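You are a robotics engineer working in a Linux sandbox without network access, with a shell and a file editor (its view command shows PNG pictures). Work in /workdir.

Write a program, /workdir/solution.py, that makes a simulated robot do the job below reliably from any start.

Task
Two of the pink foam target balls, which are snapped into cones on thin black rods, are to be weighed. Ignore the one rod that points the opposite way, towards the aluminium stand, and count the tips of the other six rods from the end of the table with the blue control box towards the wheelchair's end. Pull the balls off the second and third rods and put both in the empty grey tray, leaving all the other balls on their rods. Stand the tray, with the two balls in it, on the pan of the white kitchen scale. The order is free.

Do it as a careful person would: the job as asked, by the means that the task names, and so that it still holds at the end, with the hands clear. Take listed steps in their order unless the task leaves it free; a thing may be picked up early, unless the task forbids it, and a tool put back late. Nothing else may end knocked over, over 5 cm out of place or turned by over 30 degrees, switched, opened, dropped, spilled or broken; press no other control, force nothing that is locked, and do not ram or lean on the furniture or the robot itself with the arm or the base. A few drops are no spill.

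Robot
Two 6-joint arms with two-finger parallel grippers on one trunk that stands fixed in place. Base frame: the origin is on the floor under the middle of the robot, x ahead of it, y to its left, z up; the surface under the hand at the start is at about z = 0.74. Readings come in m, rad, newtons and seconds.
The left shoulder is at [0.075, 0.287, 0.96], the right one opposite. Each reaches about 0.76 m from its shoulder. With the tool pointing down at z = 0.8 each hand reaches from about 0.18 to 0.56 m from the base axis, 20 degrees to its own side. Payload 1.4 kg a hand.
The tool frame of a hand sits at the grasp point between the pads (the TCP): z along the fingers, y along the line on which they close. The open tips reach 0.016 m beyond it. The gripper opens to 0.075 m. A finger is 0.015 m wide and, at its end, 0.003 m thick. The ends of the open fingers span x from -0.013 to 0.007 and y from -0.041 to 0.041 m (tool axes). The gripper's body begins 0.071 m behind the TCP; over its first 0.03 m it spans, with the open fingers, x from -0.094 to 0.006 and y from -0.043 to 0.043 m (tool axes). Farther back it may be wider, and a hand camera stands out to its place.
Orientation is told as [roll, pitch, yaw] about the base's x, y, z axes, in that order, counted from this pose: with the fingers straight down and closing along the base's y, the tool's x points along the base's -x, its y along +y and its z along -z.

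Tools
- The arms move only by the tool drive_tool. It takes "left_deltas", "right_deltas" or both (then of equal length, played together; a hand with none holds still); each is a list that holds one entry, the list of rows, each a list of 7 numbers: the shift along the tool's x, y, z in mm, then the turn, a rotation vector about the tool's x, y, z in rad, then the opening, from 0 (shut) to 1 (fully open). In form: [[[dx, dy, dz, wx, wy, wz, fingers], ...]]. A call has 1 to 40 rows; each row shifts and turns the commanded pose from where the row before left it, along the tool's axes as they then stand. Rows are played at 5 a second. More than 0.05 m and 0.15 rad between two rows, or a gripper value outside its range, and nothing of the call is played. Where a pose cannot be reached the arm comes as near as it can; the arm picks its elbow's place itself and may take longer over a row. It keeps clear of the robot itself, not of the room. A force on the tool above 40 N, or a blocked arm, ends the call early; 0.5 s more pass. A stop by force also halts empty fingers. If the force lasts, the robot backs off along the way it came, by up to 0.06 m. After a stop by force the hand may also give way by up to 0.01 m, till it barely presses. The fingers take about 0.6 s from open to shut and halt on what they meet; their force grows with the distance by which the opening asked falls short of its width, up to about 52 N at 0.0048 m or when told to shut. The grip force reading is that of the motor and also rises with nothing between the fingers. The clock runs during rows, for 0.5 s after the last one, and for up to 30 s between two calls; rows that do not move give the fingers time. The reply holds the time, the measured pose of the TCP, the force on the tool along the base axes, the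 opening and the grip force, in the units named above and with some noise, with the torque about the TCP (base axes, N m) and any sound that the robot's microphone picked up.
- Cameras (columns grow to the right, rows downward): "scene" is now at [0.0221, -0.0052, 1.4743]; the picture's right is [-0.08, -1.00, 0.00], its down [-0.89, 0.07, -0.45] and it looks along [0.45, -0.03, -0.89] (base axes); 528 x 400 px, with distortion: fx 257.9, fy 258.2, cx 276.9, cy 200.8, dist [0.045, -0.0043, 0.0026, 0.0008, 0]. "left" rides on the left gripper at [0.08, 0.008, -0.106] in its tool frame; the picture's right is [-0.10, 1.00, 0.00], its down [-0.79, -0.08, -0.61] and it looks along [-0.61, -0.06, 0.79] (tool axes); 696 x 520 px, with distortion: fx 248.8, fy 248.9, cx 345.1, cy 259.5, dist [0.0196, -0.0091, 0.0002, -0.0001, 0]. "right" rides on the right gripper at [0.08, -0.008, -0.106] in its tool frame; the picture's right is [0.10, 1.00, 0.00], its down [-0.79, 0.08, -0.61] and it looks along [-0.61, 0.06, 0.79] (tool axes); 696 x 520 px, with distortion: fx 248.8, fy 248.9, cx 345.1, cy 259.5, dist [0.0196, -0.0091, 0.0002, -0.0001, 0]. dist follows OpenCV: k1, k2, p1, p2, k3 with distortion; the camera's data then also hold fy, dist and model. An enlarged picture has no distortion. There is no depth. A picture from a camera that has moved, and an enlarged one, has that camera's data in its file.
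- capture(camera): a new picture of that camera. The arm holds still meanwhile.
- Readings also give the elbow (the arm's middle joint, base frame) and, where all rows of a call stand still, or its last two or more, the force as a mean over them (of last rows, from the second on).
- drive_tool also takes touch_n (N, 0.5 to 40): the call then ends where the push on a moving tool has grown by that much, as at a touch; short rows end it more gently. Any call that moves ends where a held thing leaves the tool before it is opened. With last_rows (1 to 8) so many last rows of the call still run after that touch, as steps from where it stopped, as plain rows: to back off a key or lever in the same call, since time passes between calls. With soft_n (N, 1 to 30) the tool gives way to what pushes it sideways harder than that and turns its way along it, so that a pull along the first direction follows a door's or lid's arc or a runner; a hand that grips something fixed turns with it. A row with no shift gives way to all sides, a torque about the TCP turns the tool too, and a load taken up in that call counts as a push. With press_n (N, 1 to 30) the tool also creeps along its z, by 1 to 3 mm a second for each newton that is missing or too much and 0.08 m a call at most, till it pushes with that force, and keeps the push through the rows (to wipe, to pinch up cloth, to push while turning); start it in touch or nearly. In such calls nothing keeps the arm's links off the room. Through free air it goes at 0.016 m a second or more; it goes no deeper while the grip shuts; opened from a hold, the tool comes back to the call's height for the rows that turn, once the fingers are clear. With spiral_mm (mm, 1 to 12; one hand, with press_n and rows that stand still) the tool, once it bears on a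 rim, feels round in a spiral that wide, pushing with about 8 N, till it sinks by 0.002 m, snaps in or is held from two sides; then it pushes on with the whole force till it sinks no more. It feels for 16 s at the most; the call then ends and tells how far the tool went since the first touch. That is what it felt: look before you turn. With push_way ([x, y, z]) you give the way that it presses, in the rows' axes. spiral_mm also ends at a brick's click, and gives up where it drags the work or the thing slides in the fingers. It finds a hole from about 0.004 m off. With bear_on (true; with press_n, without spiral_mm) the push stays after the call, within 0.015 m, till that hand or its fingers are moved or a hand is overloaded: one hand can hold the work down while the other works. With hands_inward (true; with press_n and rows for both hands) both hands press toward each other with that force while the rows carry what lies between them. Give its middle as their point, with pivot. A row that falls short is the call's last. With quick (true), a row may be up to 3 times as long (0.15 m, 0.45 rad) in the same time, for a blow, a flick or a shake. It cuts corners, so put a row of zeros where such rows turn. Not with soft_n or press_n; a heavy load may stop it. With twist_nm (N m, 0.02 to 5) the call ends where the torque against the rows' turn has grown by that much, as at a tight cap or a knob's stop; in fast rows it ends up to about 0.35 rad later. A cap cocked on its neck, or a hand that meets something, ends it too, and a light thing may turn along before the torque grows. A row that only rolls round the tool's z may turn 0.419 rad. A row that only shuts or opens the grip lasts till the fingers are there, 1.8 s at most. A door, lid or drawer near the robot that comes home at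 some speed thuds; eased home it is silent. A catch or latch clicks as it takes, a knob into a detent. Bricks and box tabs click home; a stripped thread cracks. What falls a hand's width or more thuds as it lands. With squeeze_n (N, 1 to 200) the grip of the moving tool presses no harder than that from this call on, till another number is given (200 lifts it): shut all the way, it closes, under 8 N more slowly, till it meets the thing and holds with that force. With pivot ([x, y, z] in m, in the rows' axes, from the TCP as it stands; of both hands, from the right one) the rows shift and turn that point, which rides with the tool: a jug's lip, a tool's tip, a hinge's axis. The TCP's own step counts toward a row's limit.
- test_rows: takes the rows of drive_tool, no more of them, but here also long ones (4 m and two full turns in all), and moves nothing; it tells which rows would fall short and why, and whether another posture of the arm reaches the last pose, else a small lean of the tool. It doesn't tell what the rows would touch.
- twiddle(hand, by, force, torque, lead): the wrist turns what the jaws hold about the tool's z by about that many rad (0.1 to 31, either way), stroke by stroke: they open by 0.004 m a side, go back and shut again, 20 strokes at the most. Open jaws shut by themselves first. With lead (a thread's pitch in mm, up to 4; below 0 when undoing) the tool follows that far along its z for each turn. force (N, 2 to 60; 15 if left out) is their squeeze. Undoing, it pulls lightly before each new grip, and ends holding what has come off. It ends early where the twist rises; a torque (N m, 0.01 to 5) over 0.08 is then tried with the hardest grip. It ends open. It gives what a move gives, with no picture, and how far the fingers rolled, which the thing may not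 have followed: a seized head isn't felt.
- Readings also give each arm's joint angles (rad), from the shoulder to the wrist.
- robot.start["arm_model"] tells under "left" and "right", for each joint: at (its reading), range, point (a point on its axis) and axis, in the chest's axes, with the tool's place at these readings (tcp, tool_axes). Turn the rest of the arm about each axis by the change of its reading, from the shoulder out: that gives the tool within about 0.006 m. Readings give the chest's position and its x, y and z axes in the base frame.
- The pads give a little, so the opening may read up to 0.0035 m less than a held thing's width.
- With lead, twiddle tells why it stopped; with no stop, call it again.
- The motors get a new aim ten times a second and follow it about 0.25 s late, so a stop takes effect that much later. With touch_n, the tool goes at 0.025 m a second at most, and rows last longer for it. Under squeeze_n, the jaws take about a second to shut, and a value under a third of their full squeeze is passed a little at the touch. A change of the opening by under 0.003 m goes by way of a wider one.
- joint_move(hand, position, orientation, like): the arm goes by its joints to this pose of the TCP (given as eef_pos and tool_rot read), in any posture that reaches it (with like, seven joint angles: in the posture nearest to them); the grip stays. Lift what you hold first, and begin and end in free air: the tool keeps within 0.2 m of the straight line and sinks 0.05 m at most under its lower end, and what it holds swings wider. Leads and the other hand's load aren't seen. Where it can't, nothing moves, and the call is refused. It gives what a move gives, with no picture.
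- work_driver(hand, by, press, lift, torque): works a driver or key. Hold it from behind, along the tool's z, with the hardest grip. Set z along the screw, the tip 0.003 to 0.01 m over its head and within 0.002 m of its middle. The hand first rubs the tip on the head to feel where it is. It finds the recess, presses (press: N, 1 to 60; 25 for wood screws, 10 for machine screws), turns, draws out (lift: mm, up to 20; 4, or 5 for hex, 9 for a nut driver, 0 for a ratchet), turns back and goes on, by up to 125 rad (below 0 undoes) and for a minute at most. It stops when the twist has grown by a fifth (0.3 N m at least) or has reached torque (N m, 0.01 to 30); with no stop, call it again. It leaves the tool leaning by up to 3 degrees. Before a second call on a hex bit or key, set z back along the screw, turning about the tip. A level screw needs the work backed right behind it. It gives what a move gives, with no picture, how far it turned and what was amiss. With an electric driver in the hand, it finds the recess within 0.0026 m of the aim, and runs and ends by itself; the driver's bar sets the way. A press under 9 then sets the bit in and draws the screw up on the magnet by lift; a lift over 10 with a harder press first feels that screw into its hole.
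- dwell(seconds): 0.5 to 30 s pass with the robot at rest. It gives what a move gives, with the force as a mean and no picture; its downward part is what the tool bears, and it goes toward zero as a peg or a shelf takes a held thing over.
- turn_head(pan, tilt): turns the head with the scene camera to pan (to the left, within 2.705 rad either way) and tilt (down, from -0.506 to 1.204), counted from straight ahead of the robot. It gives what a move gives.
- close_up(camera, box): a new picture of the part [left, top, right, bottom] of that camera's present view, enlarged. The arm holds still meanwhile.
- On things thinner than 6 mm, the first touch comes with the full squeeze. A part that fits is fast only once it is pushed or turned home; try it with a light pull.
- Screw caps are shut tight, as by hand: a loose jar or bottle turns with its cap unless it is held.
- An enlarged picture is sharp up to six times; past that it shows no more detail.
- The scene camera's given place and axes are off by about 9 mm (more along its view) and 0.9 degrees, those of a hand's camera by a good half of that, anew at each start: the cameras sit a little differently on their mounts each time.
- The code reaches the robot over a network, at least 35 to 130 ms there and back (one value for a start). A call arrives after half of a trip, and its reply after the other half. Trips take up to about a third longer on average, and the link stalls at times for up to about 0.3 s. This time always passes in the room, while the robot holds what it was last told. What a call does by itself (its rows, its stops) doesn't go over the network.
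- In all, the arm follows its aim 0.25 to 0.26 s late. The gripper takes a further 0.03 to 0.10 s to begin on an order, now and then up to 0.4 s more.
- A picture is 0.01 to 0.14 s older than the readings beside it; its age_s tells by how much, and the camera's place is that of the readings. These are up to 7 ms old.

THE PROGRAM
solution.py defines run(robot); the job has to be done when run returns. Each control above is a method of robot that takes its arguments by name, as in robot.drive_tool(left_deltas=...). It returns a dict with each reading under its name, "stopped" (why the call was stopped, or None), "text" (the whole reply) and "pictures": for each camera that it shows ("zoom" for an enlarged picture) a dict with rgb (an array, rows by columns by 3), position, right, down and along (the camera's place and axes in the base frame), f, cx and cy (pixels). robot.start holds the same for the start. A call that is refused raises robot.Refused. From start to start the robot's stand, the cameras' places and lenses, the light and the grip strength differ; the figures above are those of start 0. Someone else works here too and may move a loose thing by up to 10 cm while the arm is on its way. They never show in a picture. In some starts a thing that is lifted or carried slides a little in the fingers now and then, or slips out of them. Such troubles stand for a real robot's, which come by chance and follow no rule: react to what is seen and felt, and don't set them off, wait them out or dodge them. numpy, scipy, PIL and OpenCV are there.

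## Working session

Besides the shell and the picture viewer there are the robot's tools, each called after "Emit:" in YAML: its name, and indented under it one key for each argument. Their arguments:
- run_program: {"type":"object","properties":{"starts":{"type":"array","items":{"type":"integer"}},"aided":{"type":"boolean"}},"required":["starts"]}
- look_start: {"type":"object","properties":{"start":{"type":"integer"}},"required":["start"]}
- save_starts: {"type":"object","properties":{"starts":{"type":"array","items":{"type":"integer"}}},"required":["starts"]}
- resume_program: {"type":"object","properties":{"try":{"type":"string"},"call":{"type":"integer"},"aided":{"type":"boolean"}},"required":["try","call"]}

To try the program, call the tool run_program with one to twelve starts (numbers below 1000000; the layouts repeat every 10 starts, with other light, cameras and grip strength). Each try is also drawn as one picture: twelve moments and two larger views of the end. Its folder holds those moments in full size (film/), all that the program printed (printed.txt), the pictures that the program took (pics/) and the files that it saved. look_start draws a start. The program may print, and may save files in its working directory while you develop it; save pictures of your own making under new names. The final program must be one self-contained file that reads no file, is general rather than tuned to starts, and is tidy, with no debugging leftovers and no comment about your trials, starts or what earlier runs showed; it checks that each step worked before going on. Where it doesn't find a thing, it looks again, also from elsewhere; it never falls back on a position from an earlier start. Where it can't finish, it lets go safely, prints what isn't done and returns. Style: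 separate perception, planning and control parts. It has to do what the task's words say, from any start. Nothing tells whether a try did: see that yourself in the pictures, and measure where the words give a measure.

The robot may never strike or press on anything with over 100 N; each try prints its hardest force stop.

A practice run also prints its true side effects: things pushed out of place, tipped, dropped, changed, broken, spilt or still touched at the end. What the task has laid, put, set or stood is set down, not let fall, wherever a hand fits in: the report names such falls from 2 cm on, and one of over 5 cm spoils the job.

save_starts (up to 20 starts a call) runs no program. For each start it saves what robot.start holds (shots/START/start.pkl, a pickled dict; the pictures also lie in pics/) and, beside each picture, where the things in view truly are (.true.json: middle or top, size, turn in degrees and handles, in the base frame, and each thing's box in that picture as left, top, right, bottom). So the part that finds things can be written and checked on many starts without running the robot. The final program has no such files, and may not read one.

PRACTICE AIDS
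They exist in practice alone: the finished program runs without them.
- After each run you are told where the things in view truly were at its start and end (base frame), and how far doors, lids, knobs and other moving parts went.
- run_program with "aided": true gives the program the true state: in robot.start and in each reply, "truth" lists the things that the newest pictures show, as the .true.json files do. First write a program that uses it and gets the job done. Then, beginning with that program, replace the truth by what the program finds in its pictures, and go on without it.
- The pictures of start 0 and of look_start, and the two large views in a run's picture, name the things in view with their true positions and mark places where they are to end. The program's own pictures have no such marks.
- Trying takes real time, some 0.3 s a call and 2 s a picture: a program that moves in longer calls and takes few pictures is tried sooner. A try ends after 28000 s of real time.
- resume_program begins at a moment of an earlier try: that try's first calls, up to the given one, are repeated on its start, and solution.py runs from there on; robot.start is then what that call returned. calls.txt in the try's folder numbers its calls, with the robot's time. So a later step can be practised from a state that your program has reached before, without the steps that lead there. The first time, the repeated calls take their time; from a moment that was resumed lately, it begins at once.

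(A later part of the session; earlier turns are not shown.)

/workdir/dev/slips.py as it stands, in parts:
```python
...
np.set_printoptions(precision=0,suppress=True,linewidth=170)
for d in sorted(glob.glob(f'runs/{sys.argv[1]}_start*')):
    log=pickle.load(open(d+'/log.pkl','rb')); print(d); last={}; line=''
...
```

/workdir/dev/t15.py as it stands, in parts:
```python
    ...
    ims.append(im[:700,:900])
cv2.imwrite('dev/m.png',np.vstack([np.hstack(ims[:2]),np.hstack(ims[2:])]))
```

Emit:
run_program:
  starts: [100,101,102,103,104,105,106,107,108,109]

```text
start 100: the program ran to its end; ended at 156 s after 150 calls; force stops 0; side effects: none; picture: runs/011_start100/film.png
truly, at the start (base frame, m): fifth target rod middle [0.617, -0.127, 0.774], turned to 0.0 degrees (shut 0.0, open 8.0); second target rod middle [0.602, 0.054, 0.774], turned to 0.0 degrees (shut 0.0, open 8.0); ball tray middle [0.3, -0.13, 0.757], turned 0.0 degrees; kitchen scale pan top [0.298, 0.17, 0.758], turned -90.0 degrees; kitchen scale tare button middle [0.194, 0.115, 0.759], slid to -0.0 (shut 0.0, open 0.002); kitchen scale middle [0.28, 0.17, 0.749], turned -90.0 degrees; foam ball middle [0.52, -0.427, 0.783], turned -57.0 degrees; foam ball middle [0.515, -0.338, 0.77], turned -53.0 degrees; foam ball middle [0.526, 0.049, 0.772], turned -87.0 degrees; sixth target rod middle [0.597, -0.376, 0.783], turned to 0.0 degrees (shut 0.0, open 8.0); fourth target rod middle [0.597, -0.277, 0.772], turned to 0.0 degrees (shut 0.0, open 8.0); foam ball middle [0.558, -0.142, 0.773], turned -75.0 degrees
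truly, at the end (base frame, m): fifth target rod middle [0.617, -0.127, 0.775], turned to 0.0 degrees (shut 0.0, open 8.0); second target rod middle [0.602, 0.054, 0.772], turned to -0.0 degrees (shut 0.0, open 8.0); ball tray middle [0.299, 0.167, 0.775], turned 0.0 degrees; kitchen scale pan top [0.298, 0.17, 0.758], turned -90.0 degrees; foam ball middle [0.298, 0.212, 0.793], turned -152.0 degrees; foam ball middle [0.52, -0.427, 0.783], turned -57.0 degrees; kitchen scale middle [0.28, 0.17, 0.749], turned -90.0 degrees; foam ball middle [0.276, 0.129, 0.794], turned -59.0 degrees; foam ball middle [0.515, -0.338, 0.77], turned -53.0 degrees; tumbler middle [0.495, 0.58, 0.786], turned -90.0 degrees; kitchen scale tare button middle [0.194, 0.115, 0.759], slid to -0.0 (shut 0.0, open 0.002); sixth target rod middle [0.597, -0.376, 0.783], turned to 0.0 degrees (shut 0.0, open 8.0); lid middle [0.63, 0.58, 0.9], turned -60.0 degrees; fourth target rod middle [0.597, -0.277, 0.772], turned to 0.0 degrees (shut 0.0, open 8.0)
truly, parts that move: fifth target rod turns from 0 (shut) to 8 (open) degrees: 0 at the start, 0 to 0.1 on the way, 0 at the end; second target rod turns from 0 (shut) to 8 (open) degrees: 0 at the start, -0.5 to 0 on the way, -0 at the end; kitchen scale tare button slides from 0 (shut) to 2 (open) mm: -0 at the start, -0 to -0 on the way, -0 at the end; sixth target rod turns from 0 (shut) to 8 (open) degrees: 0 at the start, 0 to 0 on the way, 0 at the end; fourth target rod turns from 0 (shut) to 8 (open) degrees: 0 at the start, 0 to 0 on the way, 0 at the end; first target rod turns from 0 (shut) to 8 (open) degrees: -0 at the start, -0 to -0 on the way, -0 at the end; fifth servo bracket turns from -1 (shut) to 90 (open) degrees: -1.4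 at the start, -1.8 to -1.2 on the way, -1.2 at the end; second servo bracket turns from -1 (shut) to 90 (open) degrees: -1.2 at the start, -1.5 to 0.3 on the way, -1.4 at the end
Done.

start 101: the program ran to its end; ended at 172 s after 166 calls; force stops 0; side effects: none; picture: runs/011_start101/film.png
truly, at the start (base frame, m): fifth target rod middle [0.667, -0.127, 0.774], turned to 0.0 degrees (shut 0.0, open 8.0); second target rod middle [0.652, 0.054, 0.774], turned to 0.0 degrees (shut 0.0, open 8.0); ball tray middle [0.35, -0.13, 0.757], turned 0.0 degrees; kitchen scale pan top [0.348, 0.17, 0.758], turned -90.0 degrees; kitchen scale tare button middle [0.244, 0.115, 0.759], slid to -0.0 (shut 0.0, open 0.002); kitchen scale middle [0.33, 0.17, 0.749], turned -90.0 degrees; foam ball middle [0.608, -0.142, 0.773], turned -75.0 degrees; foam ball middle [0.565, -0.338, 0.77], turned -53.0 degrees; foam ball middle [0.576, 0.049, 0.772], turned -87.0 degrees; fourth target rod middle [0.647, -0.277, 0.772], turned to 0.0 degrees (shut 0.0, open 8.0); foam ball middle [0.57, -0.427, 0.783], turned -57.0 degrees; sixth target rod middle [0.647, -0.377, 0.783], turned to 0.0 degrees (shut 0.0, open 8.0)
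truly, at the end (base frame, m): fifth target rod middle [0.667, -0.127, 0.774], turned to 0.0 degrees (shut 0.0, open 8.0); second target rod middle [0.652, 0.053, 0.777], turned to -0.0 degrees (shut 0.0, open 8.0); ball tray middle [0.351, 0.169, 0.775], turned 1.0 degrees; kitchen scale pan top [0.348, 0.17, 0.758], turned -90.0 degrees; foam ball middle [0.327, 0.187, 0.793], turned -154.0 degrees; kitchen scale middle [0.33, 0.17, 0.749], turned -90.0 degrees; foam ball middle [0.57, -0.427, 0.783], turned -57.0 degrees; kitchen scale tare button middle [0.244, 0.115, 0.759], slid to -0.0 (shut 0.0, open 0.002); foam ball middle [0.565, -0.338, 0.77], turned -53.0 degrees; foam ball middle [0.383, 0.107, 0.794], turned -53.0 degrees; tumbler middle [0.545, 0.58, 0.786], turned -90.0 degrees
truly, parts that move: fifth target rod turns from 0 (shut) to 8 (open) degrees: 0 at the start, 0 to 0 on the way, 0 at the end; second target rod turns from 0 (shut) to 8 (open) degrees: 0 at the start, -0.1 to 0 on the way, -0 at the end; kitchen scale tare button slides from 0 (shut) to 2 (open) mm: -0 at the start, -0 to -0 on the way, -0 at the end; fourth target rod turns from 0 (shut) to 8 (open) degrees: 0 at the start, 0 to 0 on the way, 0 at the end; sixth target rod turns from 0 (shut) to 8 (open) degrees: 0 at the start, 0 to 0 on the way, 0 at the end; first target rod turns from 0 (shut) to 8 (open) degrees: -0 at the start, -0 to -0 on the way, -0 at the end; fifth servo bracket turns from -1 (shut) to 90 (open) degrees: -1.4 at the start, -1.5 to -1.4 on the way, -1.4 at the end; second servo bracket turns from -1 (shut) to 90 (open) degrees: -1.2 at the start, -1.9 to -0.5 on the way, -0.5 at the end
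Setback: the left hand lost its load.
Setback: the left arm stopped: stopped in row 2 (left hand): the held thing left the tool; the commanded pose is now the measured one.
Done.

start 102: the program ran to its end; ended at 145 s after 150 calls; force stops 0; side effects: none; picture: runs/011_start102/film.png
truly, at the start (base frame, m): fifth target rod middle [0.617, -0.077, 0.774], turned to 0.0 degrees (shut 0.0, open 8.0); second target rod middle [0.602, 0.104, 0.774], turned to 0.0 degrees (shut 0.0, open 8.0); ball tray middle [0.3, -0.08, 0.757], turned 0.0 degrees; kitchen scale pan top [0.298, 0.22, 0.758], turned -90.0 degrees; kitchen scale middle [0.28, 0.22, 0.749], turned -90.0 degrees; kitchen scale tare button middle [0.194, 0.165, 0.759], slid to -0.0 (shut 0.0, open 0.002); foam ball middle [0.52, -0.377, 0.783], turned -57.0 degrees; foam ball middle [0.526, 0.099, 0.772], turned -87.0 degrees; foam ball middle [0.515, -0.288, 0.77], turned -53.0 degrees; sixth target rod middle [0.597, -0.326, 0.783], turned to 0.0 degrees (shut 0.0, open 8.0); foam ball middle [0.558, -0.092, 0.773], turned -75.0 degrees; fourth target rod middle [0.597, -0.227, 0.772], turned to 0.0 degrees (shut 0.0, open 8.0)
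truly, at the end (base frame, m): fifth target rod middle [0.617, -0.077, 0.777], turned to -0.0 degrees (shut 0.0, open 8.0); second target rod middle [0.602, 0.104, 0.777], turned to 0.0 degrees (shut 0.0, open 8.0); ball tray middle [0.297, 0.218, 0.775], turned 0.0 degrees; foam ball middle [0.294, 0.262, 0.793], turned -149.0 degrees; foam ball middle [0.273, 0.181, 0.794], turned -54.0 degrees; kitchen scale middle [0.28, 0.22, 0.749], turned -90.0 degrees; foam ball middle [0.52, -0.377, 0.783], turned -57.0 degrees; kitchen scale tare button middle [0.194, 0.165, 0.759], slid to -0.0 (shut 0.0, open 0.002); foam ball middle [0.515, -0.288, 0.77], turned -53.0 degrees; tumbler middle [0.495, 0.63, 0.786], turned -90.0 degrees; sixth target rod middle [0.597, -0.326, 0.783], turned to 0.0 degrees (shut 0.0, open 8.0); lid middle [0.63, 0.63, 0.9], turned -60.0 degrees
truly, parts that move: fifth target rod turns from 0 (shut) to 8 (open) degrees: 0 at the start, 0 to 0.3 on the way, -0 at the end; second target rod turns from 0 (shut) to 8 (open) degrees: 0 at the start, -0.3 to 0 on the way, 0 at the end; kitchen scale tare button slides from 0 (shut) to 2 (open) mm: -0 at the start, -0 to -0 on the way, -0 at the end; sixth target rod turns from 0 (shut) to 8 (open) degrees: 0 at the start, 0 to 0 on the way, 0 at the end; fourth target rod turns from 0 (shut) to 8 (open) degrees: 0 at the start, 0 to 0 on the way, 0 at the end; first target rod turns from 0 (shut) to 8 (open) degrees: -0 at the start, -0 to -0 on the way, -0 at the end; fifth servo bracket turns from -1 (shut) to 90 (open) degrees: -1.4 at the start, -1.5 to -0.6 on the way, -0.6 at the end; second servo bracket turns from -1 (shut) to 90 (open) degrees: -1.2 at the start, -1.4 to -0.4 on the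 way, -0.4 at the end
Done.

start 103: the program ran to its end; ended at 151 s after 158 calls; force stops 0; side effects: none; picture: runs/011_start103/film.png
truly, at the start (base frame, m): fifth target rod middle [0.617, -0.127, 0.774], turned to 0.0 degrees (shut 0.0, open 8.0); second target rod middle [0.602, 0.054, 0.774], turned to 0.0 degrees (shut 0.0, open 8.0); ball tray middle [0.3, -0.13, 0.757], turned 0.0 degrees; kitchen scale pan top [0.298, 0.17, 0.758], turned -90.0 degrees; kitchen scale tare button middle [0.194, 0.115, 0.759], slid to -0.0 (shut 0.0, open 0.002); kitchen scale middle [0.28, 0.17, 0.749], turned -90.0 degrees; foam ball middle [0.52, -0.427, 0.783], turned -57.0 degrees; foam ball middle [0.515, -0.338, 0.77], turned -53.0 degrees; foam ball middle [0.526, 0.049, 0.772], turned -87.0 degrees; sixth target rod middle [0.597, -0.377, 0.783], turned to 0.0 degrees (shut 0.0, open 8.0); fourth target rod middle [0.597, -0.277, 0.772], turned to 0.0 degrees (shut 0.0, open 8.0); foam ball middle [0.558, -0.142, 0.773], turned -75.0 degrees
truly, at the end (base frame, m): fifth target rod middle [0.617, -0.127, 0.774], turned to -0.0 degrees (shut 0.0, open 8.0); second target rod middle [0.602, 0.053, 0.773], turned to -0.0 degrees (shut 0.0, open 8.0); ball tray middle [0.301, 0.167, 0.775], turned 0.0 degrees; kitchen scale pan top [0.298, 0.17, 0.758], turned -90.0 degrees; foam ball middle [0.255, 0.214, 0.793], turned -105.0 degrees; foam ball middle [0.52, -0.427, 0.783], turned -57.0 degrees; kitchen scale middle [0.28, 0.17, 0.749], turned -90.0 degrees; foam ball middle [0.256, 0.128, 0.794], turned -62.0 degrees; foam ball middle [0.515, -0.338, 0.77], turned -53.0 degrees; tumbler middle [0.495, 0.58, 0.786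], turned -90.0 degrees; kitchen scale tare button middle [0.194, 0.115, 0.759], slid to -0.0 (shut 0.0, open 0.002); sixth target rod middle [0.597, -0.377, 0.783], turned to 0.0 degrees (shut 0.0, open 8.0); lid middle [0.63, 0.58, 0.9], turned -60.0 degrees; fourth target rod middle [0.597, -0.277, 0.772], turned to 0.0 degrees (shut 0.0, open 8.0)
truly, parts that move: fifth target rod turns from 0 (shut) to 8 (open) degrees: 0 at the start, 0 to 0.2 on the way, -0 at the end; second target rod turns from 0 (shut) to 8 (open) degrees: 0 at the start, -0.4 to 0 on the way, -0 at the end; kitchen scale tare button slides from 0 (shut) to 2 (open) mm: -0 at the start, -0 to -0 on the way, -0 at the end; sixth target rod turns from 0 (shut) to 8 (open) degrees: 0 at the start, 0 to 0 on the way, 0 at the end; fourth target rod turns from 0 (shut) to 8 (open) degrees: 0 at the start, 0 to 0 on the way, 0 at the end; first target rod turns from 0 (shut) to 8 (open) degrees: -0 at the start, -0 to -0 on the way, -0 at the end; fifth servo bracket turns from -1 (shut) to 90 (open) degrees: -1.4 at the start, -1.5 to -1.4 on the way, -1.4 at the end; second servo bracket turns from -1 (shut) to 90 (open) degrees: -1.2 at the start, -1.6 to -0.1 on the way, -1.4 at the end
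Done.

start 104: the program ran to its end; ended at 153 s after 157 calls; force stops 0; side effects: none; picture: runs/011_start104/film.png
truly, at the start (base frame, m): fifth target rod middle [0.667, -0.127, 0.774], turned to 0.0 degrees (shut 0.0, open 8.0); second target rod middle [0.652, 0.054, 0.774], turned to 0.0 degrees (shut 0.0, open 8.0); ball tray middle [0.35, -0.13, 0.757], turned 0.0 degrees; kitchen scale pan top [0.348, 0.17, 0.758], turned -90.0 degrees; kitchen scale tare button middle [0.244, 0.115, 0.759], slid to -0.0 (shut 0.0, open 0.002); kitchen scale middle [0.33, 0.17, 0.749], turned -90.0 degrees; foam ball middle [0.576, 0.049, 0.772], turned -87.0 degrees; foam ball middle [0.608, -0.142, 0.773], turned -75.0 degrees; foam ball middle [0.565, -0.338, 0.77], turned -53.0 degrees
truly, at the end (base frame, m): fifth target rod middle [0.667, -0.127, 0.774], turned to 0.0 degrees (shut 0.0, open 8.0); second target rod middle [0.652, 0.054, 0.773], turned to -0.0 degrees (shut 0.0, open 8.0); ball tray middle [0.349, 0.168, 0.775], turned 1.0 degrees; kitchen scale pan top [0.348, 0.17, 0.758], turned -90.0 degrees; foam ball middle [0.32, 0.206, 0.793], turned -147.0 degrees; kitchen scale middle [0.33, 0.17, 0.749], turned -90.0 degrees; foam ball middle [0.378, 0.129, 0.794], turned -67.0 degrees; foam ball middle [0.57, -0.427, 0.783], turned -57.0 degrees; kitchen scale tare button middle [0.244, 0.115, 0.759], slid to -0.0 (shut 0.0, open 0.002); foam ball middle [0.565, -0.338, 0.77], turned -53.0 degrees; tumbler middle [0.545, 0.58, 0.786], turned -90.0 degrees
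truly, parts that move: fifth target rod turns from 0 (shut) to 8 (open) degrees: 0 at the start, 0 to 0.1 on the way, 0 at the end; second target rod turns from 0 (shut) to 8 (open) degrees: 0 at the start, -0.2 to 0.3 on the way, -0 at the end; kitchen scale tare button slides from 0 (shut) to 2 (open) mm: -0 at the start, -0 to -0 on the way, -0 at the end; first target rod turns from 0 (shut) to 8 (open) degrees: -0 at the start, -0 to -0 on the way, -0 at the end; fourth target rod turns from 0 (shut) to 8 (open) degrees: 0 at the start, 0 to 0 on the way, 0 at the end; fifth servo bracket turns from -1 (shut) to 90 (open) degrees: -1.4 at the start, -1.6 to -1.4 on the way, -1.4 at the end; second servo bracket turns from -1 (shut) to 90 (open) degrees: -1.2 at the start, -1.5 to 0.6 on the way, -1.4 at the end; fourth servo bracket turns from -1 (shut) to 90 (open) degrees: -1.1 at the start, -1.1 to -1.1 on the way, -1.1 at the end
Done.

start 105: the program ran to its end; ended at 152 s after 151 calls; force stops 0; side effects: none; picture: runs/011_start105/film.png
truly, at the start (base frame, m): fifth target rod middle [0.617, -0.077, 0.774], turned to 0.0 degrees (shut 0.0, open 8.0); second target rod middle [0.602, 0.104, 0.774], turned to 0.0 degrees (shut 0.0, open 8.0); ball tray middle [0.3, -0.08, 0.757], turned 0.0 degrees; kitchen scale pan top [0.298, 0.22, 0.758], turned -90.0 degrees; kitchen scale middle [0.28, 0.22, 0.749], turned -90.0 degrees; kitchen scale tare button middle [0.194, 0.165, 0.759], slid to -0.0 (shut 0.0, open 0.002); foam ball middle [0.558, -0.092, 0.773], turned -75.0 degrees; foam ball middle [0.515, -0.288, 0.77], turned -53.0 degrees; foam ball middle [0.526, 0.099, 0.772], turned -87.0 degrees; fourth target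 rod middle [0.597, -0.227, 0.772], turned to 0.0 degrees (shut 0.0, open 8.0); foam ball middle [0.52, -0.377, 0.783], turned -57.0 degrees; sixth target rod middle [0.597, -0.327, 0.783], turned to 0.0 degrees (shut 0.0, open 8.0)
truly, at the end (base frame, m): fifth target rod middle [0.617, -0.077, 0.774], turned to 0.0 degrees (shut 0.0, open 8.0); second target rod middle [0.602, 0.104, 0.776], turned to 0.0 degrees (shut 0.0, open 8.0); ball tray middle [0.298, 0.217, 0.775], turned 0.0 degrees; foam ball middle [0.294, 0.262, 0.793], turned -149.0 degrees; foam ball middle [0.273, 0.18, 0.794], turned -51.0 degrees; kitchen scale middle [0.28, 0.22, 0.749], turned -90.0 degrees; foam ball middle [0.52, -0.377, 0.783], turned -57.0 degrees; kitchen scale tare button middle [0.194, 0.165, 0.759], slid to -0.0 (shut 0.0, open 0.002); foam ball middle [0.515, -0.288, 0.77], turned -53.0 degrees; tumbler middle [0.495, 0.63, 0.786], turned -90.0 degrees; sixth target rod middle [0.597, -0.327, 0.783], turned to 0.0 degrees (shut 0.0, open 8.0); lid middle [0.63, 0.63, 0.9], turned -60.0 degrees
truly, parts that move: fifth target rod turns from 0 (shut) to 8 (open) degrees: 0 at the start, -0.3 to 0 on the way, 0 at the end; second target rod turns from 0 (shut) to 8 (open) degrees: 0 at the start, 0 to 0.2 on the way, 0 at the end; kitchen scale tare button slides from 0 (shut) to 2 (open) mm: -0 at the start, -0 to -0 on the way, -0 at the end; fourth target rod turns from 0 (shut) to 8 (open) degrees: 0 at the start, 0 to 0 on the way, 0 at the end; sixth target rod turns from 0 (shut) to 8 (open) degrees: 0 at the start, 0 to 0 on the way, 0 at the end; first target rod turns from 0 (shut) to 8 (open) degrees: -0 at the start, -0 to -0 on the way, -0 at the end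; fifth servo bracket turns from -1 (shut) to 90 (open) degrees: -1.4 at the start, -1.9 to -1.4 on the way, -1.4 at the end; second servo bracket turns from -1 (shut) to 90 (open) degrees: -1.2 at the start, -1.4 to -0.7 on the way, -0.7 at the end
Done.

start 106: the program ran to its end; ended at 164 s after 156 calls; force stops 0; side effects: none; picture: runs/011_start106/film.png
truly, at the start (base frame, m): fifth target rod middle [0.617, -0.127, 0.774], turned to 0.0 degrees (shut 0.0, open 8.0); second target rod middle [0.602, 0.054, 0.774], turned to 0.0 degrees (shut 0.0, open 8.0); ball tray middle [0.3, -0.13, 0.757], turned 0.0 degrees; kitchen scale pan top [0.298, 0.17, 0.758], turned -90.0 degrees; kitchen scale tare button middle [0.194, 0.115, 0.759], slid to -0.0 (shut 0.0, open 0.002); kitchen scale middle [0.28, 0.17, 0.749], turned -90.0 degrees; foam ball middle [0.558, -0.142, 0.773], turned -75.0 degrees; foam ball middle [0.526, 0.049, 0.772], turned -87.0 degrees; foam ball middle [0.515, -0.338, 0.77], turned -53.0 degrees; fourth target rod middle [0.597, -0.277, 0.772], turned to 0.0 degrees (shut 0.0, open 8.0); foam ball middle [0.52, -0.427, 0.783], turned -57.0 degrees; sixth target rod middle [0.597, -0.377, 0.783], turned to 0.0 degrees (shut 0.0, open 8.0)
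truly, at the end (base frame, m): fifth target rod middle [0.617, -0.127, 0.774], turned to -0.0 degrees (shut 0.0, open 8.0); second target rod middle [0.602, 0.053, 0.773], turned to -0.0 degrees (shut 0.0, open 8.0); ball tray middle [0.297, 0.167, 0.775], turned 1.0 degrees; kitchen scale pan top [0.298, 0.17, 0.758], turned -90.0 degrees; foam ball middle [0.293, 0.211, 0.793], turned -152.0 degrees; foam ball middle [0.52, -0.427, 0.783], turned -57.0 degrees; kitchen scale middle [0.28, 0.17, 0.749], turned -90.0 degrees; foam ball middle [0.279, 0.129, 0.794], turned -63.0 degrees; foam ball middle [0.515, -0.338, 0.77], turned -53.0 degrees; tumbler middle [0.495, 0.58, 0.786], turned -90.0 degrees; kitchen scale tare button middle [0.194, 0.115, 0.759], slid to -0.0 (shut 0.0, open 0.002); sixth target rod middle [0.597, -0.377, 0.783], turned to 0.0 degrees (shut 0.0, open 8.0); lid middle [0.63, 0.58, 0.9], turned -60.0 degrees; fourth target rod middle [0.597, -0.277, 0.772], turned to 0.0 degrees (shut 0.0, open 8.0)
truly, parts that move: fifth target rod turns from 0 (shut) to 8 (open) degrees: 0 at the start, 0 to 0.1 on the way, -0 at the end; second target rod turns from 0 (shut) to 8 (open) degrees: 0 at the start, -0.6 to 0 on the way, -0 at the end; kitchen scale tare button slides from 0 (shut) to 2 (open) mm: -0 at the start, -0 to -0 on the way, -0 at the end; fourth target rod turns from 0 (shut) to 8 (open) degrees: 0 at the start, 0 to 0 on the way, 0 at the end; sixth target rod turns from 0 (shut) to 8 (open) degrees: 0 at the start, 0 to 0 on the way, 0 at the end; first target rod turns from 0 (shut) to 8 (open) degrees: -0 at the start, -0 to -0 on the way, -0 at the end; fifth servo bracket turns from -1 (shut) to 90 (open) degrees: -1.4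 at the start, -1.4 to -1.4 on the way, -1.4 at the end; second servo bracket turns from -1 (shut) to 90 (open) degrees: -1.2 at the start, -1.5 to 0.5 on the way, -1.4 at the end
Done.

start 107: the program ran to its end; ended at 156 s after 155 calls; force stops 0; side effects: none; picture: runs/011_start107/film.png
truly, at the start (base frame, m): fifth target rod middle [0.667, -0.127, 0.774], turned to 0.0 degrees (shut 0.0, open 8.0); second target rod middle [0.652, 0.054, 0.774], turned to 0.0 degrees (shut 0.0, open 8.0); ball tray middle [0.35, -0.13, 0.757], turned 0.0 degrees; kitchen scale pan top [0.348, 0.17, 0.758], turned -90.0 degrees; kitchen scale tare button middle [0.244, 0.115, 0.759], slid to -0.0 (shut 0.0, open 0.002); kitchen scale middle [0.33, 0.17, 0.749], turned -90.0 degrees; foam ball middle [0.608, -0.142, 0.773], turned -75.0 degrees; foam ball middle [0.565, -0.338, 0.77], turned -53.0 degrees; fourth target rod middle [0.647, -0.277, 0.772], turned to 0.0 degrees (shut 0.0, open 8.0); foam ball middle [0.576, 0.049, 0.772], turned -87.0 degrees; foam ball middle [0.57, -0.427, 0.783], turned -57.0 degrees; sixth target rod middle [0.647, -0.377, 0.783], turned to 0.0 degrees (shut 0.0, open 8.0)
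truly, at the end (base frame, m): fifth target rod middle [0.667, -0.127, 0.774], turned to 0.0 degrees (shut 0.0, open 8.0); second target rod middle [0.652, 0.053, 0.776], turned to -0.1 degrees (shut 0.0, open 8.0); ball tray middle [0.353, 0.168, 0.775], turned 1.0 degrees; kitchen scale pan top [0.348, 0.17, 0.758], turned -90.0 degrees; foam ball middle [0.323, 0.209, 0.793], turned -147.0 degrees; kitchen scale middle [0.33, 0.17, 0.749], turned -90.0 degrees; foam ball middle [0.38, 0.128, 0.794], turned -65.0 degrees; kitchen scale tare button middle [0.244, 0.115, 0.759], slid to -0.0 (shut 0.0, open 0.002); foam ball middle [0.57, -0.427, 0.783], turned -57.0 degrees; foam ball middle [0.565, -0.338, 0.77], turned -53.0 degrees; tumbler middle [0.545, 0.58, 0.786], turned -90.0 degrees
truly, parts that move: fifth target rod turns from 0 (shut) to 8 (open) degrees: 0 at the start, 0 to 0.2 on the way, 0 at the end; second target rod turns from 0 (shut) to 8 (open) degrees: 0 at the start, -0.1 to 0 on the way, -0.1 at the end; kitchen scale tare button slides from 0 (shut) to 2 (open) mm: -0 at the start, -0 to -0 on the way, -0 at the end; fourth target rod turns from 0 (shut) to 8 (open) degrees: 0 at the start, 0 to 0 on the way, 0 at the end; sixth target rod turns from 0 (shut) to 8 (open) degrees: 0 at the start, 0 to 0 on the way, 0 at the end; first target rod turns from 0 (shut) to 8 (open) degrees: -0 at the start, -0 to -0 on the way, -0 at the end; fifth servo bracket turns from -1 (shut) to 90 (open) degrees: -1.4 at the start, -1.5 to -1 on the way, -1.5 at the end; second servo bracket turns from -1 (shut) to 90 (open) degrees: -1.2 at the start, -1.7 to -0.6 on the way, -0.6 at the end
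Done.

start 108: the program ran to its end; ended at 146 s after 147 calls; force stops 0; side effects: none; picture: runs/011_start108/film.png
truly, at the start (base frame, m): fifth target rod middle [0.617, -0.077, 0.774], turned to 0.0 degrees (shut 0.0, open 8.0); second target rod middle [0.602, 0.104, 0.774], turned to 0.0 degrees (shut 0.0, open 8.0); ball tray middle [0.3, -0.08, 0.757], turned 0.0 degrees; kitchen scale pan top [0.298, 0.22, 0.758], turned -90.0 degrees; kitchen scale middle [0.28, 0.22, 0.749], turned -90.0 degrees; kitchen scale tare button middle [0.194, 0.165, 0.759], slid to -0.0 (shut 0.0, open 0.002); foam ball middle [0.52, -0.377, 0.783], turned -57.0 degrees; foam ball middle [0.526, 0.099, 0.772], turned -87.0 degrees; foam ball middle [0.515, -0.288, 0.77], turned -53.0 degrees; sixth target rod middle [0.597, -0.327, 0.783], turned to 0.0 degrees (shut 0.0, open 8.0)
truly, at the end (base frame, m): fifth target rod middle [0.617, -0.077, 0.775], turned to 0.0 degrees (shut 0.0, open 8.0); second target rod middle [0.602, 0.103, 0.773], turned to -0.0 degrees (shut 0.0, open 8.0); ball tray middle [0.301, 0.216, 0.775], turned 1.0 degrees; kitchen scale pan top [0.298, 0.22, 0.758], turned -90.0 degrees; foam ball middle [0.298, 0.257, 0.793], turned -148.0 degrees; kitchen scale middle [0.28, 0.22, 0.749], turned -90.0 degrees; foam ball middle [0.275, 0.177, 0.794], turned -51.0 degrees; foam ball middle [0.52, -0.377, 0.783], turned -57.0 degrees; kitchen scale tare button middle [0.194, 0.165, 0.759], slid to -0.0 (shut 0.0, open 0.002); foam ball middle [0.515, -0.288, 0.77], turned -53.0 degrees; tumbler middle [0.495, 0.63, 0.786], turned -90.0 degrees; sixth target rod middle [0.597, -0.327, 0.783], turned to 0.0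 degrees (shut 0.0, open 8.0); lid middle [0.63, 0.63, 0.9], turned -60.0 degrees
truly, parts that move: fifth target rod turns from 0 (shut) to 8 (open) degrees: 0 at the start, 0 to 0.1 on the way, 0 at the end; second target rod turns from 0 (shut) to 8 (open) degrees: 0 at the start, 0 to 0 on the way, -0 at the end; kitchen scale tare button slides from 0 (shut) to 2 (open) mm: -0 at the start, -0 to -0 on the way, -0 at the end; sixth target rod turns from 0 (shut) to 8 (open) degrees: 0 at the start, 0 to 0 on the way, 0 at the end; first target rod turns from 0 (shut) to 8 (open) degrees: -0 at the start, -0 to -0 on the way, -0 at the end; fourth target rod turns from 0 (shut) to 8 (open) degrees: 0 at the start, 0 to 0 on the way, 0 at the end; fifth servo bracket turns from -1 (shut) to 90 (open) degrees: -1.4 at the start, -1.6 to -1.1 on the way, -1.1 at the end; second servo bracket turns from -1 (shut) to 90 (open) degrees: -1.2 at the start, -1.5 to -1.2 on the way, -1.3 at the end
Done.

start 109: the program ran to its end; ended at 168 s after 167 calls; force stops 0; side effects: none; picture: runs/011_start109/film.png
truly, at the start (base frame, m): fifth target rod middle [0.617, -0.127, 0.774], turned to 0.0 degrees (shut 0.0, open 8.0); second target rod middle [0.602, 0.054, 0.774], turned to 0.0 degrees (shut 0.0, open 8.0); ball tray middle [0.3, -0.13, 0.757], turned 0.0 degrees; kitchen scale pan top [0.298, 0.17, 0.758], turned -90.0 degrees; kitchen scale middle [0.28, 0.17, 0.749], turned -90.0 degrees; kitchen scale tare button middle [0.194, 0.115, 0.759], slid to -0.0 (shut 0.0, open 0.002); foam ball middle [0.526, 0.049, 0.772], turned -87.0 degrees; foam ball middle [0.52, -0.427, 0.783], turned -57.0 degrees; foam ball middle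 [0.515, -0.338, 0.77], turned -53.0 degrees; foam ball middle [0.691, 0.163, 0.772], turned -83.0 degrees; sixth target rod middle [0.597, -0.377, 0.783], turned to 0.0 degrees (shut 0.0, open 8.0); foam ball middle [0.558, -0.142, 0.773], turned -75.0 degrees; first target rod middle [0.751, 0.17, 0.774], turned to -0.0 degrees (shut 0.0, open 8.0); fourth target rod middle [0.597, -0.277, 0.772], turned to 0.0 degrees (shut 0.0, open 8.0)
truly, at the end (base frame, m): fifth target rod middle [0.617, -0.127, 0.774], turned to 0.0 degrees (shut 0.0, open 8.0); second target rod middle [0.602, 0.054, 0.777], turned to 0.0 degrees (shut 0.0, open 8.0); ball tray middle [0.306, 0.168, 0.775], turned 1.0 degrees; kitchen scale pan top [0.298, 0.17, 0.758], turned -90.0 degrees; foam ball middle [0.303, 0.209, 0.793], turned -152.0 degrees; foam ball middle [0.52, -0.427, 0.783], turned -57.0 degrees; kitchen scale middle [0.28, 0.17, 0.749], turned -90.0 degrees; foam ball middle [0.279, 0.127, 0.794], turned -61.0 degrees; foam ball middle [0.515, -0.338, 0.77], turned -53.0 degrees; tumbler middle [0.495, 0.58, 0.786], turned -90.0 degrees; kitchen scale tare button middle [0.194, 0.115, 0.759], slid to -0.0 (shut 0.0, open 0.002); sixth target rod middle [0.597, -0.377, 0.783], turned to 0.0 degrees (shut 0.0, open 8.0); lid middle [0.63, 0.58, 0.9], turned -60.0 degrees; fourth target rod middle [0.597, -0.277, 0.772], turned to 0.0 degrees (shut 0.0, open 8.0); travel mug middle [0.63, 0.58, 0.816], turned -60.0 degrees
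truly, parts that move: fifth target rod turns from 0 (shut) to 8 (open) degrees: 0 at the start, 0 to 0.1 on the way, 0 at the end; second target rod turns from 0 (shut) to 8 (open) degrees: 0 at the start, -0.2 to 0 on the way, 0 at the end; kitchen scale tare button slides from 0 (shut) to 2 (open) mm: -0 at the start, -0 to -0 on the way, -0 at the end; sixth target rod turns from 0 (shut) to 8 (open) degrees: 0 at the start, 0 to 0 on the way, 0 at the end; first target rod turns from 0 (shut) to 8 (open) degrees: -0 at the start, -0 to -0 on the way, -0 at the end; fourth target rod turns from 0 (shut) to 8 (open) degrees: 0 at the start, 0 to 0 on the way, 0 at the end; fifth servo bracket turns from -1 (shut) to 90 (open) degrees: -1.4 at the start, -1.6 to -1.4 on the way, -1.4 at the end; second servo bracket turns from -1 (shut) to 90 (open) degrees: -1.2 at the start, -1.5 to -0.4 on the way, -0.4 at the end
Setback: the left hand lost its load.
Setback: the left arm stopped: stopped in row 2 (left hand): the held thing left the tool; the commanded pose is now the measured one.
Done.
```

View /workdir/runs/011_start101/film.png

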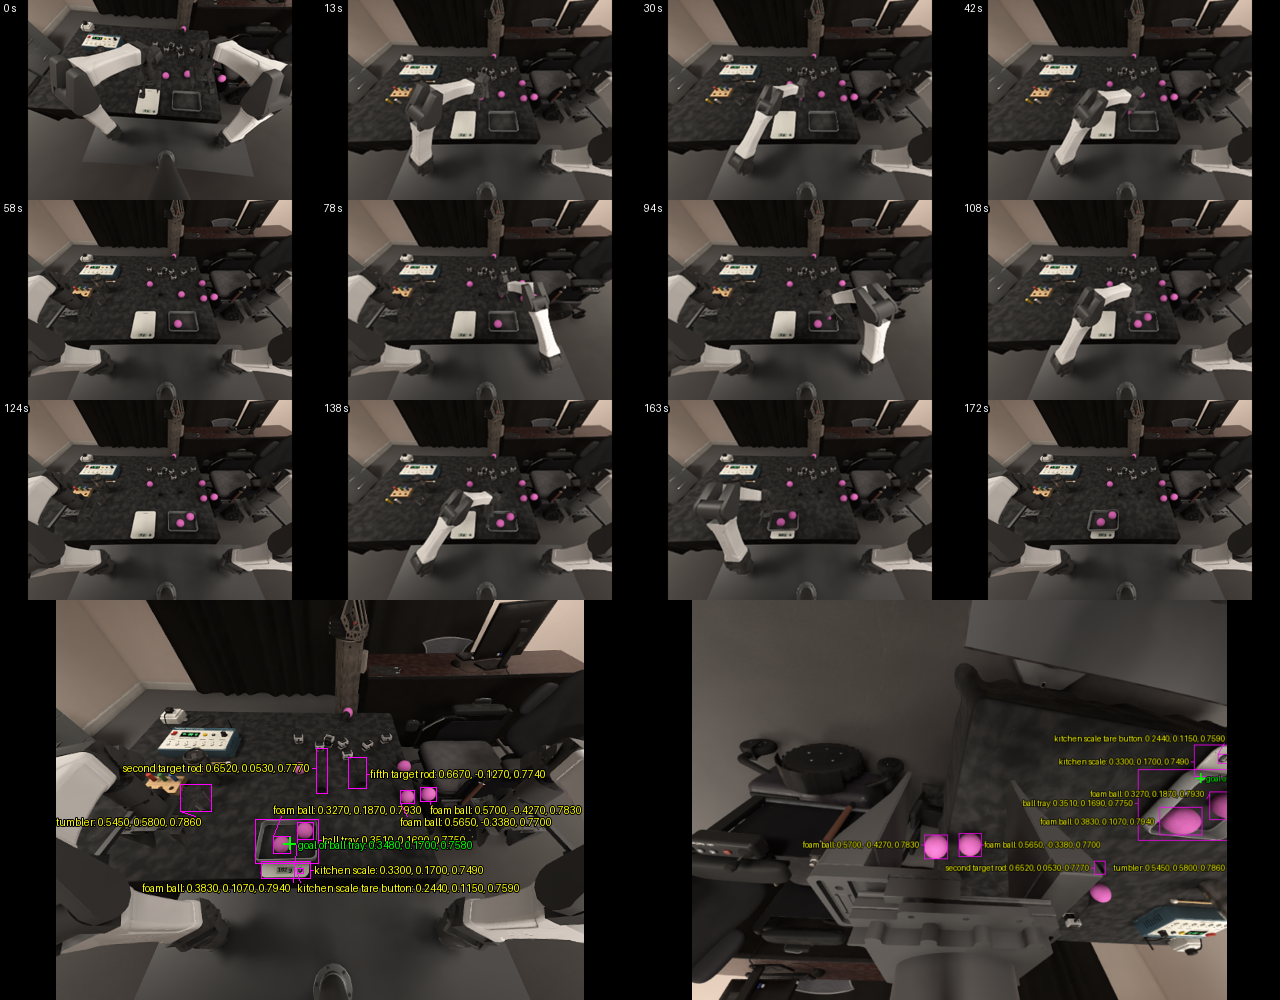

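```bash
cd /workdir && ls runs/011_start101 runs/011_start101/film; ls runs/011_start101/pics | tail -50; cut -c1-220 runs/011_start101/calls.txt | sed -n '95,170p'
```

```text
runs/011_start101:
calls.txt
film
film.png
pics
printed.txt
solution.py

runs/011_start101/film:
00_0s.png
01_13s.png
02_30s.png
03_42s.png
04_58s.png
05_78s.png
06_94s.png
07_108s.png
08_124s.png
09_138s.png
10_163s.png
11_172s.png
097_right.json
097_right.png
101_right.json
101_right.png
108_scene.json
108_scene.png
109_zoom.json
109_zoom.png
113_left.json
113_left.png
115_left.json
115_left.png
117_left.json
117_left.png
119_left.json
119_left.png
131_scene.json
131_scene.png
132_zoom.json
132_zoom.png
135_left.json
135_left.png
139_left.json
139_left.png
145_left.json
145_left.png
152_left.json
152_left.png
153_zoom.json
153_zoom.png
157_left.json
157_left.png
159_zoom.json
159_zoom.png
162_left.json
162_left.png
163_zoom.json
163_zoom.png
166_left.json
166_left.png
167_zoom.json
167_zoom.png
170_left.json
170_left.png
171_zoom.json
171_zoom.png
190_scene.json
190_scene.png
191_zoom.json
191_zoom.png
95 107.5 s drive_tool
96 107.6 s capture
97 108.6 s drive_tool
98 108.7 s capture
99 110.1 s drive_tool
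100 110.1 s capture
101 111.6 s drive_tool
102 111.6 s capture
103 112.6 s drive_tool
104 113.4 s drive_tool
105 114.8 s drive_tool
106 115.7 s drive_tool
107 116.5 s drive_tool
108 117.6 s drive_tool
109 118.8 s drive_tool
110 122.5 s drive_tool
111 123.6 s turn_head
112 123.6 s capture
113 123.7 s close_up
114 127.9 s drive_tool
115 129.2 s drive_tool
116 129.3 s capture
117 130.9 s drive_tool
118 131.7 s drive_tool
119 131.7 s capture
120 133.0 s drive_tool
121 133.7 s drive_tool
122 134.5 s drive_tool
123 135.3 s drive_tool
124 136.0 s drive_tool
125 136.1 s capture
126 137.1 s drive_tool
127 137.9 s drive_tool
128 139.2 s drive_tool
129 140.2 s drive_tool
130 141.0 s drive_tool
131 141.0 s capture
132 141.1 s close_up
133 142.8 s drive_tool
134 144.4 s drive_tool
135 145.1 s drive_tool
136 145.2 s capture
137 145.3 s close_up
138 147.0 s drive_tool
139 148.6 s drive_tool
140 148.6 s capture
141 149.1 s close_up
142 150.9 s drive_tool
143 152.4 s drive_tool
144 152.5 s capture
145 152.6 s close_up
146 153.9 s drive_tool
147 154.0 s capture
148 154.0 s close_up
149 155.2 s drive_tool
150 156.2 s drive_tool
151 157.1 s drive_tool
152 158.1 s drive_tool
153 159.1 s drive_tool
154 160.0 s drive_tool
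155 161.0 s drive_tool
156 161.9 s drive_tool
157 162.9 s drive_tool
158 163.9 s drive_tool
159 165.0 s drive_tool
160 166.0 s drive_tool
161 167.2 s drive_tool
162 168.3 s drive_tool
163 170.7 s drive_tool
164 171.7 s turn_head
165 171.8 s capture
166 171.8 s close_up
```

```bash
cd /workdir && cat > dev/ends.py <<'E'
# montage of the last head picture of each try: python dev/ends.py 011
import sys,glob,cv2,numpy as np
ims=[]
for d in sorted(glob.glob(f'runs/{sys.argv[1]}_start*')):
    im=cv2.imread(sorted(glob.glob(d+'/pics/*_scene.png'))[-1])
    im=cv2.resize(im[70:320,130:470],None,fx=1.1,fy=1.1)
    im=np.clip(255*(im/255.)**0.75,0,255).astype(np.uint8)
    cv2.putText(im,d.split('start')[1],(5,18),0,0.6,(0,255,255),2); ims.append(im)
while len(ims)%4: ims.append(ims[0]*0)
cv2.imwrite('dev/m.png',np.vstack([np.hstack(ims[i:i+4]) for i in range(0,len(ims),4)]))
E
python dev/ends.py 011; grep -n "capture\|close_up\|turn_head" runs/011_start109/calls.txt | sed -n '20,60p' | tr '\n' ';'
```

```text
56:56 56.5 s capture;57:57 56.5 s close_up;59:59 60.0 s capture;62:62 62.0 s capture;63:63 62.1 s close_up;66:66 64.8 s capture;67:67 64.9 s close_up;70:70 67.8 s capture;72:72 68.9 s capture;75:75 71.2 s capture;77:77 72.7 s capture;89:89 93.0 s capture;91:91 94.2 s capture;94:94 96.7 s capture;99:99 104.1 s turn_head;100:100 104.2 s capture;101:101 104.3 s close_up;104:104 109.7 s capture;106:106 110.8 s capture;109:109 113.1 s capture;111:111 114.6 s capture;119:119 125.9 s turn_head;120:120 126.0 s capture;121:121 126.0 s close_up;124:124 131.3 s capture;126:126 132.8 s capture;128:128 134.3 s capture;134:134 139.4 s capture;135:135 139.5 s close_up;138:138 142.8 s capture;139:139 142.9 s close_up;142:142 146.3 s capture;143:143 146.4 s close_up;146:146 149.8 s capture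;147:147 149.9 s close_up;149:149 151.3 s capture;150:150 151.4 s close_up;165:165 168.0 s turn_head;166:166 168.0 s capture;167:167 168.1 s close_up;
```

View /workdir/dev/m.png

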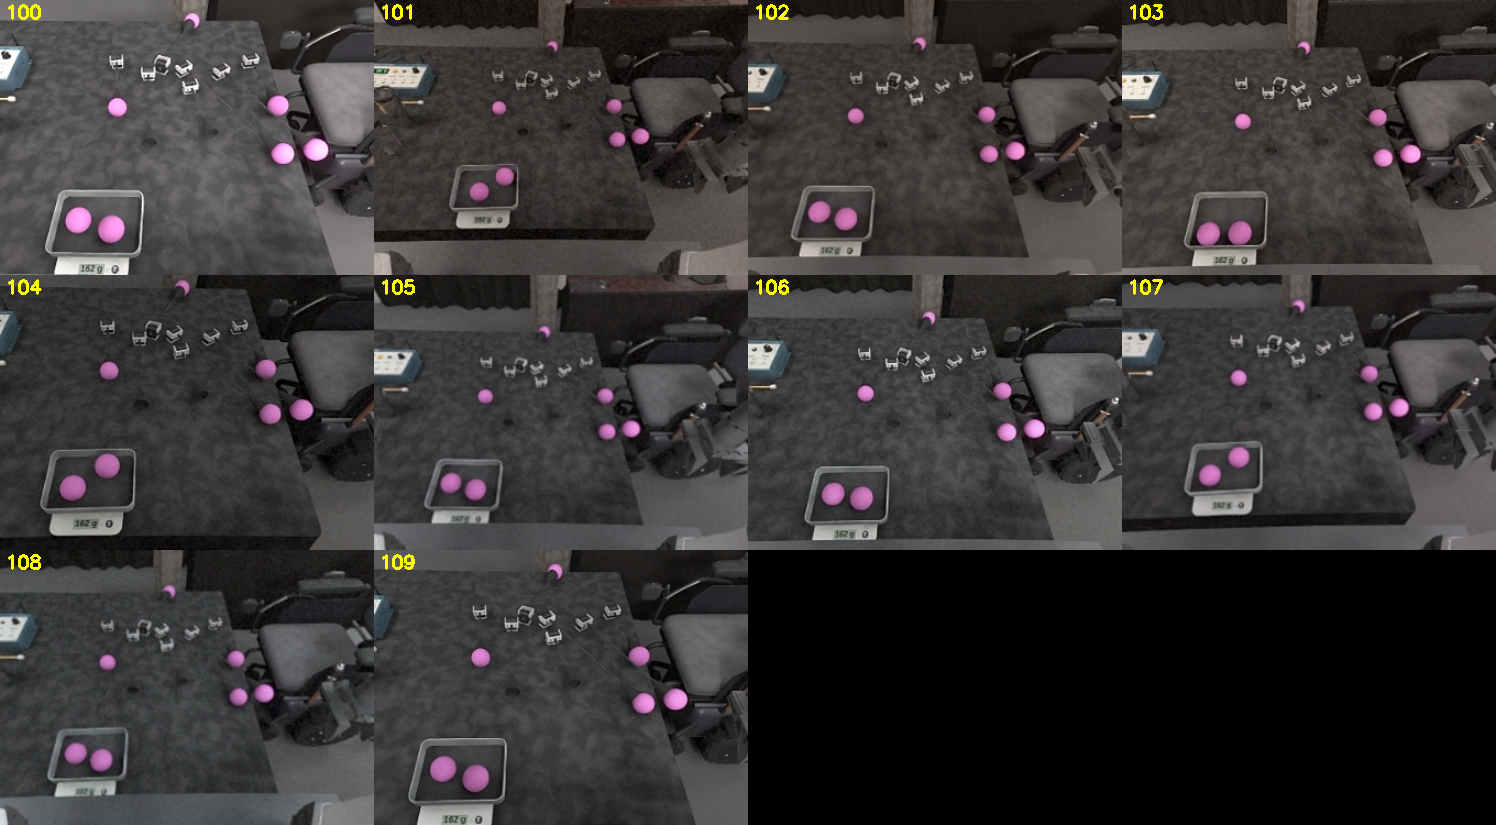

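```bash
cd /workdir && python - <<'E'
import glob,cv2,numpy as np,re
ims=[]
for s,idx in (('101',['119','145']),('109',None),('104',None),('100',None)):
    d=f'runs/011_start{s}'
    fs=sorted(glob.glob(d+'/pics/*_left.png'))
    print(s,[f.split('/')[-1][:3] for f in fs][-16:],[f.split('/')[-1][:3] for f in sorted(glob.glob(d+'/pics/*_scene.png'))])
E
sed -n '109,120p' runs/011_start109/calls.txt
```

```text
101 ['032', '047', '049', '053', '113', '115', '117', '119', '135', '139', '145', '152', '157', '162', '166', '170'] ['000', '005', '060', '108', '131', '190']
109 ['034', '052', '054', '057', '120', '123', '126', '128', '143', '146', '148', '154', '159', '163', '168', '171'] ['000', '004', '065', '116', '139', '190']
104 ['026', '033', '036', '054', '056', '060', '124', '127', '129', '132', '134', '141', '147', '151', '157', '160'] ['000', '005', '068', '120', '179']
100 ['015', '020', '024', '029', '031', '049', '052', '057', '125', '129', '132', '139', '143', '148', '152', '156'] ['000', '005', '065', '121', '174']
109 113.1 s capture
110 114.5 s drive_tool
111 114.6 s capture
112 115.7 s drive_tool
113 116.4 s drive_tool
114 117.8 s drive_tool
115 118.9 s drive_tool
116 120.1 s drive_tool
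117 121.0 s drive_tool
118 124.8 s drive_tool
119 125.9 s turn_head
120 126.0 s capture
```

```bash
cd /workdir && python - <<'E'
import glob,cv2,numpy as np,re
ims=[]
for s,i,t in (('101','119','slipped'),('109','128','slipped'),('101','145','held'),('109','148','held'),('104','134','held'),('100','132','held')):
    im=cv2.imread(f'runs/011_start{s}/pics/{i}_left.png')[150:400,200:500]
    im=np.clip(255*(im/255.)**0.6,0,255).astype(np.uint8)
    im=cv2.resize(im,None,fx=1.5,fy=1.5,interpolation=cv2.INTER_CUBIC)
    cv2.putText(im,f'{s} {t}',(5,18),0,0.6,(0,255,255),2); ims.append(im)
cv2.imwrite('dev/m.png',np.vstack([np.hstack(ims[:3]),np.hstack(ims[3:])]))
E
```

```text
(no output)
```

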